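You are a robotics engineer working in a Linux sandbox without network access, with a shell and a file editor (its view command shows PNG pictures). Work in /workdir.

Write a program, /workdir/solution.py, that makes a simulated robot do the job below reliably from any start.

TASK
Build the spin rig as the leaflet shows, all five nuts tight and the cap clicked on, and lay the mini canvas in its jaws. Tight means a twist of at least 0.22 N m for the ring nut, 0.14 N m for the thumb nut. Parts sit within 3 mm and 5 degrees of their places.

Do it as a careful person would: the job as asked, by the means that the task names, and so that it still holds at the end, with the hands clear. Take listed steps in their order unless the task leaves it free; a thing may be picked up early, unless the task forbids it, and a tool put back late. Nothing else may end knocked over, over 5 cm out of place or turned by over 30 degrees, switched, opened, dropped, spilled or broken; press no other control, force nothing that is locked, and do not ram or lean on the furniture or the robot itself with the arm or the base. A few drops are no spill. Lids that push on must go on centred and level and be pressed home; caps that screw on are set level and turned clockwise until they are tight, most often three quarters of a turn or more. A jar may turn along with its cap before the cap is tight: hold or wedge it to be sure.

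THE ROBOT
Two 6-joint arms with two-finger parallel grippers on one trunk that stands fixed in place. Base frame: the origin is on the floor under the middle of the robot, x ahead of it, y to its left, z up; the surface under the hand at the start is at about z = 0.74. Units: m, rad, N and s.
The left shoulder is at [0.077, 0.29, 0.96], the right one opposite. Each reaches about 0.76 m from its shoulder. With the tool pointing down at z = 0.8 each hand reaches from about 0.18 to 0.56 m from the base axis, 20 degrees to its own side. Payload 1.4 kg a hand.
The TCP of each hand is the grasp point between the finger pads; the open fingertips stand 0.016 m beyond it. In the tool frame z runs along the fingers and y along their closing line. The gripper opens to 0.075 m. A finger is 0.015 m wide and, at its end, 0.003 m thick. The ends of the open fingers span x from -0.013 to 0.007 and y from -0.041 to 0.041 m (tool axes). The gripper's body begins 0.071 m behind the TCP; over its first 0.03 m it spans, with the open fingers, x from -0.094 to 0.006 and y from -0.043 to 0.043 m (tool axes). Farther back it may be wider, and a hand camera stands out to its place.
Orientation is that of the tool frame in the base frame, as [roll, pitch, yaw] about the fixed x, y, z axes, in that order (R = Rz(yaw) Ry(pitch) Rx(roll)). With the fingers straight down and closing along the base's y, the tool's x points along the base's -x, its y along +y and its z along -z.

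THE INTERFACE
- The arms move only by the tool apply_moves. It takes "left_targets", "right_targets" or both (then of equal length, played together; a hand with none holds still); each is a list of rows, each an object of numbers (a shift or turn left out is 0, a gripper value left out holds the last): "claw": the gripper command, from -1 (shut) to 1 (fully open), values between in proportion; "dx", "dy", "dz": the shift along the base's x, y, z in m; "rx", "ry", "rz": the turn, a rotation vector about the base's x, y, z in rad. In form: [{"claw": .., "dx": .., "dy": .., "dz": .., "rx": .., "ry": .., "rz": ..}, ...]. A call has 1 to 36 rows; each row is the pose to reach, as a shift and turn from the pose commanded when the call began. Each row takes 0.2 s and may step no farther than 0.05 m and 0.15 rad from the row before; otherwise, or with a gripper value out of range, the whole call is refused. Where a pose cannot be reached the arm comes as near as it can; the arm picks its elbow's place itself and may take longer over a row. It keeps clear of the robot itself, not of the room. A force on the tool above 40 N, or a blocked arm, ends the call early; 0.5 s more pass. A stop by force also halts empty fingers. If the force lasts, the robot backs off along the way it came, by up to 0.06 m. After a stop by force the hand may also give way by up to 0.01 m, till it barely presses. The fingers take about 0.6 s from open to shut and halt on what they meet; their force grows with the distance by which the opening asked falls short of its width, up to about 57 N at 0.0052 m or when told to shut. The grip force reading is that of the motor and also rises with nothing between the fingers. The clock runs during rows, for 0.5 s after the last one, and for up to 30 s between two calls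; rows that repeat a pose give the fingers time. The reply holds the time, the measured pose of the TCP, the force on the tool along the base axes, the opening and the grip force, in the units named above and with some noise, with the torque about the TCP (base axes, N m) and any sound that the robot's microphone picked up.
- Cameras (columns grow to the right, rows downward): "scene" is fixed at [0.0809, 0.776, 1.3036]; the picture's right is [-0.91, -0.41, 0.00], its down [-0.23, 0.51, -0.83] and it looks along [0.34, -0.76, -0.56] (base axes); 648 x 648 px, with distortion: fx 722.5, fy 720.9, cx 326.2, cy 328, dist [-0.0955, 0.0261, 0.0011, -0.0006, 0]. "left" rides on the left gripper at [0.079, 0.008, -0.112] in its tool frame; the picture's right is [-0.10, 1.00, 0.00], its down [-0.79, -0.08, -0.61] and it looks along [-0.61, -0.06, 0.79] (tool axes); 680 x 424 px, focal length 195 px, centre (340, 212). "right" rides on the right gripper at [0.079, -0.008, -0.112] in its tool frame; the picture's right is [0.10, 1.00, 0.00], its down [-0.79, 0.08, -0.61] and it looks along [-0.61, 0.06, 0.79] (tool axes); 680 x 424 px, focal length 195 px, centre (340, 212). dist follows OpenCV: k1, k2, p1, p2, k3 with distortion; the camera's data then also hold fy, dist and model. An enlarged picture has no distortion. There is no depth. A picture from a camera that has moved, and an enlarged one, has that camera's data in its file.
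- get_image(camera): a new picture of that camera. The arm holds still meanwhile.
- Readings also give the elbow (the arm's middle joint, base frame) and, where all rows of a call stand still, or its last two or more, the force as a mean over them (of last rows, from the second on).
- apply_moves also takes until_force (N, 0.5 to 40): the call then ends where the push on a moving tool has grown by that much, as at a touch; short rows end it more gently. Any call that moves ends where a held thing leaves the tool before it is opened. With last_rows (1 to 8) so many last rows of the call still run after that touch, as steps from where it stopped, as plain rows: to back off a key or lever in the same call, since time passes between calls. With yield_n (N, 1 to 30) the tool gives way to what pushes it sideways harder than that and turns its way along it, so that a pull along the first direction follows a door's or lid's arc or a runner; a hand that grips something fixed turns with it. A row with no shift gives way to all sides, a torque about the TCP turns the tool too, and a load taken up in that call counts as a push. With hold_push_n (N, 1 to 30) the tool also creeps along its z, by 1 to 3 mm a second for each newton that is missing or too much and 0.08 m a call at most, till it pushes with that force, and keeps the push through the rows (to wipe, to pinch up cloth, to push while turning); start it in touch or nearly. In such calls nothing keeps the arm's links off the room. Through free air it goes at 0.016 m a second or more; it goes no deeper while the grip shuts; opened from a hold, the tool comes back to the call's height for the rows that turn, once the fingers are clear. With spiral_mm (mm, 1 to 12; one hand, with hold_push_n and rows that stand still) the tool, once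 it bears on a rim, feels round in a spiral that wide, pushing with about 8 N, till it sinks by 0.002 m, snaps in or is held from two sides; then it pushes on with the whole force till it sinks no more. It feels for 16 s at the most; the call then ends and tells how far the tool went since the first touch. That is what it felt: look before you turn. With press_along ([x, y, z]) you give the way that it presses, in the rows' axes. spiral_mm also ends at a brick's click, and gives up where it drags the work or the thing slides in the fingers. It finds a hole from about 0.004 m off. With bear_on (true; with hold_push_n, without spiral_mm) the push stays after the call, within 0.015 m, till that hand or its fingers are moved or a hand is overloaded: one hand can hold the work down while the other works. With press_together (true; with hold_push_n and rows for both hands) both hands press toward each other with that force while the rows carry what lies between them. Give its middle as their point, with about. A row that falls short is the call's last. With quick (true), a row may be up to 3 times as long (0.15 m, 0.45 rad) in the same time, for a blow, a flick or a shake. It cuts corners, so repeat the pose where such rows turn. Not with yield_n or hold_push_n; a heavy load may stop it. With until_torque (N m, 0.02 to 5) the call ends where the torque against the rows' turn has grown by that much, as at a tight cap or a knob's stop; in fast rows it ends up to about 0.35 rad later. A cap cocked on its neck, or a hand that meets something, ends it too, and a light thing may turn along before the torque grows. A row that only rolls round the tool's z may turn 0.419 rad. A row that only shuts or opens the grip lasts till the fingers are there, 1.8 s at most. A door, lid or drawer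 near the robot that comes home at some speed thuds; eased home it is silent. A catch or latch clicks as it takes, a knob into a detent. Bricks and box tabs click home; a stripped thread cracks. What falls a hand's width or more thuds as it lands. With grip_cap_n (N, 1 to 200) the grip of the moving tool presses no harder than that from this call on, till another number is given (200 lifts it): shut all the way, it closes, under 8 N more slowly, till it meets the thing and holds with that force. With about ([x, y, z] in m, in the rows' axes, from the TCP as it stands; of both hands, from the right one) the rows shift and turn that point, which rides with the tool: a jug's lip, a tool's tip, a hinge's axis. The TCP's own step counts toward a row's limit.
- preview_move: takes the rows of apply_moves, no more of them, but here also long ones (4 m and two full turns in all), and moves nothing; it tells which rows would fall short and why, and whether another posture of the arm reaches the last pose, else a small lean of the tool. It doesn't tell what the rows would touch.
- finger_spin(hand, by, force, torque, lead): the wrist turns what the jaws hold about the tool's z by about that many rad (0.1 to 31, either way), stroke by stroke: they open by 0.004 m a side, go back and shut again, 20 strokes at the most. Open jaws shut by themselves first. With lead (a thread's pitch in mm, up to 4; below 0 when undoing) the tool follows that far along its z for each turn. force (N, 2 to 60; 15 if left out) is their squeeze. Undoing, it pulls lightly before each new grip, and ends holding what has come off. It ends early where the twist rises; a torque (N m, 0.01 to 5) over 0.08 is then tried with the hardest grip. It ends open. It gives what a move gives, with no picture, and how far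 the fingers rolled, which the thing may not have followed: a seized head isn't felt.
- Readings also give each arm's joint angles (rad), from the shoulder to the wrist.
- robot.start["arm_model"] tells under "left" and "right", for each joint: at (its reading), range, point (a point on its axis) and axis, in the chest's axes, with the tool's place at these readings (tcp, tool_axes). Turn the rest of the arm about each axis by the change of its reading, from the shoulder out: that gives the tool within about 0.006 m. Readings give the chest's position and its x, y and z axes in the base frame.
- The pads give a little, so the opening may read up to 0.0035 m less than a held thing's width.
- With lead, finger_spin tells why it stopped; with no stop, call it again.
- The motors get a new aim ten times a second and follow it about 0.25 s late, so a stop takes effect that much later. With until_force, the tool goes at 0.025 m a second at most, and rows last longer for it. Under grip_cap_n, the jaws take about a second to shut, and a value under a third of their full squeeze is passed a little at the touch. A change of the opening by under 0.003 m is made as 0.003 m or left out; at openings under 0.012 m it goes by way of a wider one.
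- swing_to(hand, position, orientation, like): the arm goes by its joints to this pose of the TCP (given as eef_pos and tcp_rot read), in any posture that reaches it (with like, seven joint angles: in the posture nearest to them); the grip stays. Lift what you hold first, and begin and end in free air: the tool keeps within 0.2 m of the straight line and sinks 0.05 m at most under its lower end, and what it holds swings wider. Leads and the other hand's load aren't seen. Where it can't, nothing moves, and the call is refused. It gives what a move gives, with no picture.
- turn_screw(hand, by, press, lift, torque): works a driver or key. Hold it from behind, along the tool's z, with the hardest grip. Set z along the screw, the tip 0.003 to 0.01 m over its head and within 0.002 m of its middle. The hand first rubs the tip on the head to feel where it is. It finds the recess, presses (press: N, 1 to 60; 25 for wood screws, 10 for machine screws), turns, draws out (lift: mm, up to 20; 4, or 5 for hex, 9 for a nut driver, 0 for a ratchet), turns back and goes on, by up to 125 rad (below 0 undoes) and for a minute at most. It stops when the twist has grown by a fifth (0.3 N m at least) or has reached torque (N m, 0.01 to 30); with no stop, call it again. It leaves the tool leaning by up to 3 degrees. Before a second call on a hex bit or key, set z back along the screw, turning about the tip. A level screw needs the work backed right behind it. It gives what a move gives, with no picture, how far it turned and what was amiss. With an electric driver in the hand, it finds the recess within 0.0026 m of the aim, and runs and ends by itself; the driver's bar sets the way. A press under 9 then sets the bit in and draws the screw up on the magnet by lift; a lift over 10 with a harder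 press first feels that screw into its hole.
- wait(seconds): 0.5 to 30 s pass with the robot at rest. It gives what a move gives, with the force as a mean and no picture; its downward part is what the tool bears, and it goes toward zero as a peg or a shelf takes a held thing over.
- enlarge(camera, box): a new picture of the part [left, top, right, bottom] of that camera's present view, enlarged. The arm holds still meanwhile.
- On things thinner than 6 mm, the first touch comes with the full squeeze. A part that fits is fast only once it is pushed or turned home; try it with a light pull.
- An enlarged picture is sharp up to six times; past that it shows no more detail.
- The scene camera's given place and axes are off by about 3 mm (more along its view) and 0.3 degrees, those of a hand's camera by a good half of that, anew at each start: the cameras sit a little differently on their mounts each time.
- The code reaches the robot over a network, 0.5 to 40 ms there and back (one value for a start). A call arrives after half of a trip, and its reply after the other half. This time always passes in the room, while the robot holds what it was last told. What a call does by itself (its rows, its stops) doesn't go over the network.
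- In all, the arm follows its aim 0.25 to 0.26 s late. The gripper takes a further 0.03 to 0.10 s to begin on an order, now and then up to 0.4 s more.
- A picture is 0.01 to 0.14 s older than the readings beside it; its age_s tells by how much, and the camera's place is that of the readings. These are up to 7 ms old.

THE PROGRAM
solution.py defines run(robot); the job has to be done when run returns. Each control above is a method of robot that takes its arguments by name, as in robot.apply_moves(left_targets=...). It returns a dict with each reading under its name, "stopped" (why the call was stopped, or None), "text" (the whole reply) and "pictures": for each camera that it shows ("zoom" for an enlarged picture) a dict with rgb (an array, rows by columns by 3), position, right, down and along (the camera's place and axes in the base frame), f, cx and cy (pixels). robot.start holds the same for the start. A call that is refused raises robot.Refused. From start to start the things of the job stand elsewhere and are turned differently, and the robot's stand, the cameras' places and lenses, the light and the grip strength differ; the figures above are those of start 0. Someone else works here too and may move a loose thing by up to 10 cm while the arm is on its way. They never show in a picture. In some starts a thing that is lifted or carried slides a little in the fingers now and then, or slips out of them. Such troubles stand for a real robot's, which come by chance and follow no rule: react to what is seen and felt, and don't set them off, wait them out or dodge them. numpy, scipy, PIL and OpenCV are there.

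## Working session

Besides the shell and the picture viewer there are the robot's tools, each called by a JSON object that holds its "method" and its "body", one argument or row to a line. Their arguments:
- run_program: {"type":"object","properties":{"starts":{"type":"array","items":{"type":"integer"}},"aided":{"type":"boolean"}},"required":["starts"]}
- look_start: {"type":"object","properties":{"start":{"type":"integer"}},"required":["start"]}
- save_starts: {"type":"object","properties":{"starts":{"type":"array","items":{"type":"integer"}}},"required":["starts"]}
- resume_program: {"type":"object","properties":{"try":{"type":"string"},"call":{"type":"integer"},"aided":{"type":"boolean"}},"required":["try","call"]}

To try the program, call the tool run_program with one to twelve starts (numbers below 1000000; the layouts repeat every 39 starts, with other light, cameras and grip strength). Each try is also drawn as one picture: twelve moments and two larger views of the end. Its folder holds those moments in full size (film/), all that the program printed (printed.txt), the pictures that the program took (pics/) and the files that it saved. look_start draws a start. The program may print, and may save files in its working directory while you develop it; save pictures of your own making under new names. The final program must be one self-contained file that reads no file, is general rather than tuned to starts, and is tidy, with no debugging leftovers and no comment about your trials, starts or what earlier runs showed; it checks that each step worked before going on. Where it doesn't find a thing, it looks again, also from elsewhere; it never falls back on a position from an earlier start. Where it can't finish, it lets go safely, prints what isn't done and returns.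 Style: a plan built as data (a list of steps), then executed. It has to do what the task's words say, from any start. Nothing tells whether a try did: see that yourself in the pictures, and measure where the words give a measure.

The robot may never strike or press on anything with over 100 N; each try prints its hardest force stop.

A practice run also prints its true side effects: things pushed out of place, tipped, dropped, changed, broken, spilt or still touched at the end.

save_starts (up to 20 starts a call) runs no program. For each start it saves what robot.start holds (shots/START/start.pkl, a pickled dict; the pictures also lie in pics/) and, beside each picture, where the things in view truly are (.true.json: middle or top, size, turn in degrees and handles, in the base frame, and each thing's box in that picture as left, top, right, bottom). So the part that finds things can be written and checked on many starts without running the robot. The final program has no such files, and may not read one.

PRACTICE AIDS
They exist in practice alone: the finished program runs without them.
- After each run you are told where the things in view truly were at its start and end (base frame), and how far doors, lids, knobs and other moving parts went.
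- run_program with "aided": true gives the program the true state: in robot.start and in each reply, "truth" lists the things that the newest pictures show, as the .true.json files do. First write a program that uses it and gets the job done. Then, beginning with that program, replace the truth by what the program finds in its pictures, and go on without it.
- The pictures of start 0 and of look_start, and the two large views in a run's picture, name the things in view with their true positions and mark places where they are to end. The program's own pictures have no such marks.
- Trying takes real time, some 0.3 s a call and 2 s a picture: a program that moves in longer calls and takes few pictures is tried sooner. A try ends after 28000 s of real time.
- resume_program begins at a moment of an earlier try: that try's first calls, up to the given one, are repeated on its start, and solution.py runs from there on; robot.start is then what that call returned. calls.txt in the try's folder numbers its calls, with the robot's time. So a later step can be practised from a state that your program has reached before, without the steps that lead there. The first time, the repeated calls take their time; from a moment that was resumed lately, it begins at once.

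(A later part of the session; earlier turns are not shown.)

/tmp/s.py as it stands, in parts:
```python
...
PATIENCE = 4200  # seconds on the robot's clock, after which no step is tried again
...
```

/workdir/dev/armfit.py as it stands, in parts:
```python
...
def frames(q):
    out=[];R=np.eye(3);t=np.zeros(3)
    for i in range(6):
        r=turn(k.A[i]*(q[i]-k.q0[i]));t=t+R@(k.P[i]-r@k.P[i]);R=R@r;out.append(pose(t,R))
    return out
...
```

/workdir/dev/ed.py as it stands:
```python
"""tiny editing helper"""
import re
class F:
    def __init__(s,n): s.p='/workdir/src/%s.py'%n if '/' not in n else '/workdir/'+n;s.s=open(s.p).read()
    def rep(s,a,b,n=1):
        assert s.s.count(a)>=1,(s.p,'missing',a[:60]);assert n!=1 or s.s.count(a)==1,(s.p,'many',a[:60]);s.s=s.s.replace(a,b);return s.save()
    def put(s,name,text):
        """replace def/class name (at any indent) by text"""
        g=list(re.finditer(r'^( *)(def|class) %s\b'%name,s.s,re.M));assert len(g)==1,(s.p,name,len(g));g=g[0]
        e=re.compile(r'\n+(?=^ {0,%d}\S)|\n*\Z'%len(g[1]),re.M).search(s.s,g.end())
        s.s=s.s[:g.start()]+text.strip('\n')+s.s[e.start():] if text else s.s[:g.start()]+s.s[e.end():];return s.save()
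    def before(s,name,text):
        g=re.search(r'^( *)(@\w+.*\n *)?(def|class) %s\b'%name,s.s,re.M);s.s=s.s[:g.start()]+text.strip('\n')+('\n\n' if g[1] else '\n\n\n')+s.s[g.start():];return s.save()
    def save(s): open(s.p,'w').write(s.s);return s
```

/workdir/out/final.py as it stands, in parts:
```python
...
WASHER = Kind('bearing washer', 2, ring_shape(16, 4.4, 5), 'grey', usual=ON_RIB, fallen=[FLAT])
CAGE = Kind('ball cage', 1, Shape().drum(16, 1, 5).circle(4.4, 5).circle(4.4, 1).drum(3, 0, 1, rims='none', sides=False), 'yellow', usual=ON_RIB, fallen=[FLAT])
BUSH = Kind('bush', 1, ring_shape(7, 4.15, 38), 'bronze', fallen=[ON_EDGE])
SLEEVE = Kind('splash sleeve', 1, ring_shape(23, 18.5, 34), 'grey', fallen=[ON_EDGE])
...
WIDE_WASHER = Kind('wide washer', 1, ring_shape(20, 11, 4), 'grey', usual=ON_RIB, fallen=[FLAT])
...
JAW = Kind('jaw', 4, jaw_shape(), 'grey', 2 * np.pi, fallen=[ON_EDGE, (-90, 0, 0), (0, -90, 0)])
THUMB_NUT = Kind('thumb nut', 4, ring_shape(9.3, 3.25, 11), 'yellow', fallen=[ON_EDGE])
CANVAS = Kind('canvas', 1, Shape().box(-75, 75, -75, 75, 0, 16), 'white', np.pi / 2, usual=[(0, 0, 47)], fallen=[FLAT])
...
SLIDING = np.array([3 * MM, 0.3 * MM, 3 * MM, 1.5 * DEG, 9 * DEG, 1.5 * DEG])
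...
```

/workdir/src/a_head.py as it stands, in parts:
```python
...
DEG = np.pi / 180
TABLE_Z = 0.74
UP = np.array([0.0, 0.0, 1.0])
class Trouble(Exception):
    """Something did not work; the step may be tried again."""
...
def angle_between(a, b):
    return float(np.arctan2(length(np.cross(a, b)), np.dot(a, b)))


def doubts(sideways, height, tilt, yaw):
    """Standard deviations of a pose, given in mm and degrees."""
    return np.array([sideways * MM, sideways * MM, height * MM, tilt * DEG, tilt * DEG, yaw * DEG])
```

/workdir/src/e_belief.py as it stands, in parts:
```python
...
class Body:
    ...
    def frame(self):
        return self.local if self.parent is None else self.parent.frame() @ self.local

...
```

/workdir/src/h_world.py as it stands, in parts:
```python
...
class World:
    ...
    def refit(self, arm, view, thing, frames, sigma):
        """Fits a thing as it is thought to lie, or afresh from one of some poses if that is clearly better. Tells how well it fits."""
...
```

```bash
cd /workdir; python - <<'E'
import sys; sys.path.insert(0,'/workdir/dev')
from ed import F
f=F('h_world')
f.rep('''    def refit(self, arm, view, thing, frames, sigma):
        """Fits a thing as it is thought to lie, or afresh from one of some poses if that is clearly better. Tells how well it fits."""
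''','''    def refit(self, arm, view, thing, frames, sigma, likely=None):
        """Fits a thing as it is thought to lie, or afresh from one of some poses if that is clearly better. Tells how well it fits.

        Only so many of the poses are likely; the others are tried only if it fits poorly as it is.
        """
''')
f.rep("trials[-1][0] < 0.9, frames):","trials[-1][0] < 0.9, frames[:likely] if trials[0][0] > 0.56 else frames):")
f=F('m_handle')
f.rep("SEEN_EDGE_ON if arm.held.kind is CANVAS else SLIDING) <","SEEN_EDGE_ON if arm.held.kind is CANVAS else SLIDING, 3) <")
f=F('n_mount')
f.rep('''    support = world.refit(arm, view, thing, frames, doubts(1.2, 2.5, 6 if thing.kind in (JAW, THUMB_NUT) else 1.5, 4 * bool(thing.kind.period)))
''','''    sigma = doubts(1.2, 2.5, 6 if thing.kind in (JAW, THUMB_NUT) else 1.5, 4 * bool(thing.kind.period))
    support = world.refit(arm, view, thing, frames, sigma, 0 if felt and thing.kind in SLIP_DOWN else None)
''')
f.rep("LIGHT_PUSH = 1.3\n","LIGHT_PUSH = 1.3\nSLIP_DOWN = (WASHER, CAGE, BUSH, SLEEVE, WIDE_WASHER)  # once past their catches, these find their seats by themselves\n")
f=F('p_fetch')
f.rep('''    """The things of a kind that lie about, as far as they are known."""''','''    """The things of a kind that lie about, as far as they are known. One that hangs on the rig comes before all others."""''')
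f.rep('''    return [thing for thing in loose if thing.known]
''','''    known = [thing for thing in loose if thing.known]
    return [thing for thing in known if thing.is_aloft()] or known
''')
F('m_handle').rep("    elif thing.frame()[2, 3] > TABLE_Z + 0.025:","    elif thing.is_aloft():")
F('h_world').before('rides_on','''
    def is_aloft(self):
        return self.frame()[2, 3] > TABLE_Z + 0.025
''')
E
cat src/q_screw.py; cat dev/build.py; grep -n "angle_between" src/*.py | cut -c1-120; sed -n 1,32p src/a_head.py
```

```text
# ---------------------------------------------------------------- tightening nuts

AMPLE_TWIST = 0.13
RUNNING_GRIP = 25
SPIN_GRASPS = {RING_NUT: pinches(36, 3, force=45, pitches=(0, 12, 24), pitch_cost=4),
               THUMB_NUT: pinches(19.6, 4.2, force=55, pitches=(0, 12), pitch_cost=8)}
HOLDS = [grasp for sign in (-1, 1) for grasp in pinches(30, 0, sign * 116, (90 + 90 * sign,), 30, pitches=(64, 58, 52, 45, 35))
         + pinches(6, 13, sign * 113, range(0, 360, 20), 30, 1.0, (64, 55, 45))]
SPINNING_HAND = Shape().drum(45, 0, 45).drum(80, 45, 71).drum(112, 71, 160).drum(85, 160, 260)
Window = namedtuple('Window', 'cost arm grasp angle')
Window.__doc__ = 'A grasp from which a hand can roll clockwise by angle.'


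def height_over_seat(nut, step):
    return nut.local[2, 3] - step.seats[0].frames[0, 2, 3]


def best_window(world, arm, nut):
    """The best stroke that an arm can make on a nut."""
    grasps, turns = SPIN_GRASPS[nut.kind], np.array([upright(0, 0, 0, -i * NOTCH) for i in range(24)])
    costs = rate_grasps(arm, nut.frame() @ turns, grasps, obstacles(world, arm, [nut]), 0.0) + [[grasp.cost] for grasp in grasps]
    counts = np.arange(15)
    worst = np.maximum.accumulate(costs[:, (np.arange(24)[:, None] + counts) % 24], axis=2)
    totals = np.where(counts > 2, worst + 24 / np.maximum(counts, 1), np.inf)
    index, first, count = np.unravel_index(totals.argmin(), totals.shape)
    return Window(totals.min(), arm, grasps[index]._replace(tool=turns[first] @ grasps[index].tool), count * NOTCH)


def best_hold(world, arm):
    """The best way for an arm to hold the end of a bar, if it can out of the way of a hand at the middle, and that bar."""
    bars = [world.one(kind) for kind in BARS]
    frames, solids = np.array([bar.frame() for bar in bars]), obstacles(world, arm)
    spinning = [(SPINNING_HAND, world.one(RING_NUT).frame(), 0.006)]
    costs = np.minimum(rate_grasps(arm, frames, HOLDS, solids + spinning, 0.0), rate_grasps(arm, frames, HOLDS, solids, 0.0) + 3)
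    costs += [[grasp.cost] for grasp in HOLDS]
    grasp, bar = np.unravel_index(costs.argmin(), costs.shape)
    return Choice(costs.min(), arm, HOLDS[grasp]), bars[bar]


def ready_to_spin(world, nut):
    """Turns the rotor to where a hand works well on the nut, with the other hand holding a bar if the nut is the middle one."""
    def cost(arm, angle):
        with world.one(HUB).turned(angle):
            holding = best_hold(world, arm.partner)[0].cost if nut.kind is RING_NUT else 0
            return best_window(world, arm, nut).cost + holding + turning_cost(angle)
    turns = [angle for angle in free_turns(world) if nut.kind is not RING_NUT or abs(angle) < 0.8]
    least, angle, side = min((cost(arm, angle), angle, side) for angle in turns for side, arm in enumerate(world.arms))
    LOG('spin', side, least, angle / DEG)
    if least == np.inf:
        raise NoRoom('the %s cannot be turned where it is' % nut.kind.name)
    if angle:
        turn_rotor(world, angle)
    arm = world.arms[side]
    if nut.kind is RING_NUT:
        choice, bar = best_hold(world, arm.partner)
        if choice.cost == np.inf:
            raise NoRoom('the rotor cannot be held')
        stand_before(world, choice.arm, bar, choice.grasp)
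        grip(world, choice.arm, bar, choice.grasp)
    window = best_window(world, arm, nut)
    if window.cost == np.inf:
        raise NoRoom('there is no room to turn the %s' % nut.kind.name)
    return window


def run_down(arm, nut, angle, step, **options):
    """Turns a gripped nut clockwise and follows it down, bearing on it till its thread has caught. Tells whether nothing stopped it."""
    return roll(arm, nut.frame(), -angle, np.r_[-step.pitch * angle / (2 * np.pi) * UP, 0, 0, 0], free=False,
                bend=arm.bend_for(-1.0 * (nut.screwed < 4) * UP, nut.middle()), **options)


def wring(arm, nut, angle, step):
    """Turns a gripped nut till it resists, and then on in small steps. Tells whether the wrist felt it to be tight."""
    axis, start = nut.frame(), arm.frame()
    friction = arm.friction.terms[5, 2] * STIFFNESS[5]
    ran = run_down(arm, nut, angle, step, rest=1, until_torque=0.1)
    done, held, twists = 2 - wrap(yaw_of(arm.frame() @ inverse(start)) + 2), inverse(axis) @ arm.frame(), [0, 0]
    LOG('  stroke %.0f of %.0f' % (done / DEG, angle / DEG), 'Tz %.2f %.2f' % (arm.torque[2], friction), 'h %.1f' % (1000 * height_over_seat(nut, step)), 'total %.0f' % ((nut.screwed + done) / DEG))
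    for more in np.arange(2 * DEG, 0 if ran else min(angle - done, 40 * DEG), 2 * DEG):
        checked(arm, arm.follow(arm.joints_for(axis @ upright(0, 0, 0, -more) @ held)[None], rest=1, free=False))
        twists.append(arm.torque[2] - friction)
        if min(twists[-2:]) > step.twist + AMPLE_TWIST:
            break
    LOG('    twist', np.round(twists, 2).tolist()) if not ran else None
    return sorted(twists)[-2] > step.twist + (AMPLE_TWIST if len(twists) < 18 else AMPLE_TWIST / 2)


def stroke(arm, nut, angle, step):
    """Grips a nut, turns it and lets go: briskly while it is well above its seat, else feeling for it to come tight."""
    brisk = nut.screwed + angle < step.thread - 0.9 and not nut.balked
    shut_on(arm, nut, RUNNING_GRIP if brisk else arm.grasp.force)
    if brisk:
        nut.balked = not run_down(arm, nut, angle, step, rest=0, quick=True)
        LOG('  brisk %.0f' % (angle / DEG), 'Tz %.2f' % arm.torque[2], 'h %.1f' % (1000 * height_over_seat(nut, step)), arm.force, 'w %.1f' % (1000 * arm.opening))
    else:
        nut.tight = wring(arm, nut, angle, step)
    arm.open_to(arm.grasp.width + 2 * FINGER_GAP)
    nut.screwed += angle
    nut.local = raised(nut.local, -np.clip(height_over_seat(nut, step), 0, step.pitch * angle / (2 * np.pi)))
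    nut.doubt(doubts(0, 0.25, 0, 0))


def roll_back(world, window, nut):
    """Rolls the open hand back to where its stroke begins, and centres it on the nut."""
    arm, tool = window.arm, window.grasp.tool

    def behind():
        return wrap(yaw_of(nut.frame() @ tool @ inverse(arm.frame())) - 2) + 2

    def centred(angle):
        return nut.frame() @ upright(0, 0, 0, -angle) @ tool
    if length(gap(centred(behind()), arm.frame())[:2]) > 0.004:
        inspect(world, arm, nut)
    axis = pose(carry(arm.frame(), inverse(tool)[:3, 3]), arm.frame()[:3, :3] @ centred(behind())[:3, :3].T @ nut.frame()[:3, :3])
    checked(arm, roll(arm, axis, behind(), gap(nut.frame(), axis), quick=True))
    short = behind()
    close_in(world, arm, nut, lambda: centred(short), 0.0016)
    return window.angle - short


def tighten(world, step, nut):
    """Runs a nut down its thread, stroke by stroke, till it is tight."""
    window = ready_to_spin(world, nut)
    arm, angle, most = window.arm, window.angle, max(nut.screwed, step.thread) + 4 * np.pi
    stand_before(world, arm, nut, window.grasp)
    if nut.screwed < 2 * np.pi:
        check_seat(world, arm, nut, step.catches[0] - height_over_seat(nut, step))
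    else:
        inspect(world, arm, nut)
    reach_round(world, arm, nut, window.grasp)
    while not nut.tight:
        if angle < 2 * NOTCH or nut.screwed > most:
            raise Trouble('the %s does not come down' % nut.kind.name)
        stroke(arm, nut, angle, step)
        if not nut.tight:
            angle = roll_back(world, window, nut)
    for hand in (arm, arm.partner):
        if hand.grasp:
            let_go(hand)
    world.settle_rotor()
    inspect(world, arm, nut)
    LOG('TIGHT', nut.screwed / 2 / np.pi, 1000 * height_over_seat(nut, step))
    if height_over_seat(nut, step) > 0.002:
        nut.tight = False
        raise Trouble('the %s stuck above its seat' % nut.kind.name)
"""concatenates src into the final program, and checks names"""
import glob,re,ast,builtins,sys
parts=[]
for f in sorted(glob.glob('/workdir/src/*.py')):
    parts.append(''.join(l for l in open(f) if not re.match(r'\s*(LOG|CHECKPOINT)\(',l)).strip('\n'))
s='\n\n\n'.join(parts)+'\n';out=sys.argv[1] if len(sys.argv)>1 else '/workdir/out/final.py';open(out,'w').write(s)
import symtable
for src in (s,'\n'.join(open(f).read() for f in sorted(glob.glob('/workdir/src/*.py')))):
    top=symtable.symtable(src,'x','exec');defined={x.get_name() for x in top.get_symbols() if x.is_assigned() or x.is_imported() or x.is_namespace()};used=set()
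    def walk(t):
        for x in t.get_symbols():
            if x.is_referenced() and (x.is_global() or t is top): used.add(x.get_name())
        for c in t.get_children(): walk(c)
    walk(top)
    und=used-defined-set(dir(builtins))-(set() if src is s else {'LOG','CHECKPOINT','TRACE'})
    if und: print('undefined',und)
    if src is s:
        tree=ast.parse(s);attrs={n.attr for n in ast.walk(tree) if isinstance(n,ast.Attribute)}
        print('unused',defined-used-{'run'},[f.name for c in tree.body if isinstance(c,ast.ClassDef) for f in c.body if isinstance(f,ast.FunctionDef) and f.name not in attrs and not f.name.startswith('__')],len(s.splitlines()),'lines')
src/a_head.py:92:def angle_between(a, b):
src/p_fetch.py:106:    LOG('set down', landing[0][:3, 3] * 1000, least, angle_between(landing[0][:3, 2], UP) / DEG)
src/p_fetch.py:209:    LOG('lay cost', cost, angle_between(UP, tilted[:3, 2]) / DEG)
"""Builds the spin rig of the leaflet with two arms and lays the mini canvas in its jaws."""
import itertools
from collections import namedtuple
from contextlib import contextmanager, suppress
from functools import cached_property, lru_cache

import cv2
import numpy as np
from scipy.linalg import block_diag
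from scipy.optimize import linear_sum_assignment
from scipy.spatial import ConvexHull
from scipy.spatial.transform import Rotation

MM = 1e-3
DEG = np.pi / 180
TABLE_Z = 0.74
UP = np.array([0.0, 0.0, 1.0])


class Trouble(Exception):
    """Something did not work; the step may be tried again."""


class NoRoom(Trouble):
    """No way was found that keeps the usual distance from everything."""


class Dropped(Trouble):
    """A thing has slipped out of the fingers."""


# ---------------------------------------------------------------- rigid motions
```

```bash
cd /workdir; python - <<'E'
import sys; sys.path.insert(0,'/workdir/dev')
from ed import F
F('a_head').put('angle_between','')
f=F('p_fetch');f.rep(", angle_between(landing[0][:3, 2], UP) / DEG","");f.rep(", angle_between(UP, tilted[:3, 2]) / DEG","")
f=F('q_screw')
f.rep("    return sorted(twists)[-2] > step.twist","    nut.twist = sorted(twists)[-2]\n    return nut.twist > step.twist")
f.rep("""        raise Trouble('the %s stuck above its seat' % nut.kind.name)
""","""        raise Trouble('the %s stuck above its seat' % nut.kind.name)
    world.tell('%s tight at %.2f N m' % (nut.kind.name, nut.twist))
""")
f=F('h_world')
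f.rep("        self.rested, self.seat, self.screwed, self.tight, self.balked = None, None, 0.0, False, False\n","        self.rested, self.seat = None, None\n        self.screwed, self.twist, self.tight, self.balked = 0.0, 0.0, False, False\n")
f.before('all','''
    def clock(self):
        return max(arm.clock for arm in self.arms)

    def tell(self, news):
        print('%.0f s: %s' % (self.clock(), news))
''')
f=F('z_plan')
f.rep("            print('%s: %s' % (step, trouble))\n","            world.tell('%s: %s' % (step, trouble))\n")
f.rep("max(arm.clock for arm in world.arms) > PATIENCE","world.clock() > PATIENCE")
f.rep("except (Trouble, world.robot.Refused) as trouble","except (Trouble, world.robot.Refused, *FAILED_RECKONING) as trouble")
f.rep("ATTEMPTS = 8\n","ATTEMPTS = 8\nFAILED_RECKONING = (ArithmeticError, IndexError, ValueError, cv2.error)\n")
E
tail -12 src/a_head.py; python dev/build.py /workdir/solution.py; python -c "
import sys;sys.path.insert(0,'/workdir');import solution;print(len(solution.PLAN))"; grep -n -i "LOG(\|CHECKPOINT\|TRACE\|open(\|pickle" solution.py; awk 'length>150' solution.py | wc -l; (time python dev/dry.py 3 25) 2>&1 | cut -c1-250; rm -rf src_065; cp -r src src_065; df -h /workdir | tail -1
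```

```text
def wrap(angle, period=2 * np.pi):
    return (angle + period / 2) % period - period / 2


def yaw_of(frame):
    return float(np.arctan2(frame[1, 0] - frame[0, 1], frame[0, 0] + frame[1, 1]))


def doubts(sideways, height, tilt, yaw):
    """Standard deviations of a pose, given in mm and degrees."""
    return np.array([sideways * MM, sideways * MM, height * MM, tilt * DEG, tilt * DEG, yaw * DEG])
unused {'finger_shape', 'righting_grasps', 'JAW_SEATS', 'STUD_SEATS'} [] 2980 lines
23
1227:                logs = np.log(sample(shot.view.rgb, shot.view.project(seen)[None])[0] + 10.0)
1
3 OK 1300s pics 342 cpu 102 s8 t21 |  | 22 hit -4 let_go {'wrist-drying block', 'fing-canvas'}; 23 LIMIT -0.01 let_go; 23 hit -5 let_go {'wrist-drying block', 'j4'}
25 OK 1338s pics 342 cpu 112 t9 t20 t22 |  | 

real	1m54.797s
user	3m31.616s
sys	0m3.582s
/dev/vda        252G   11G   72G  13% /
```

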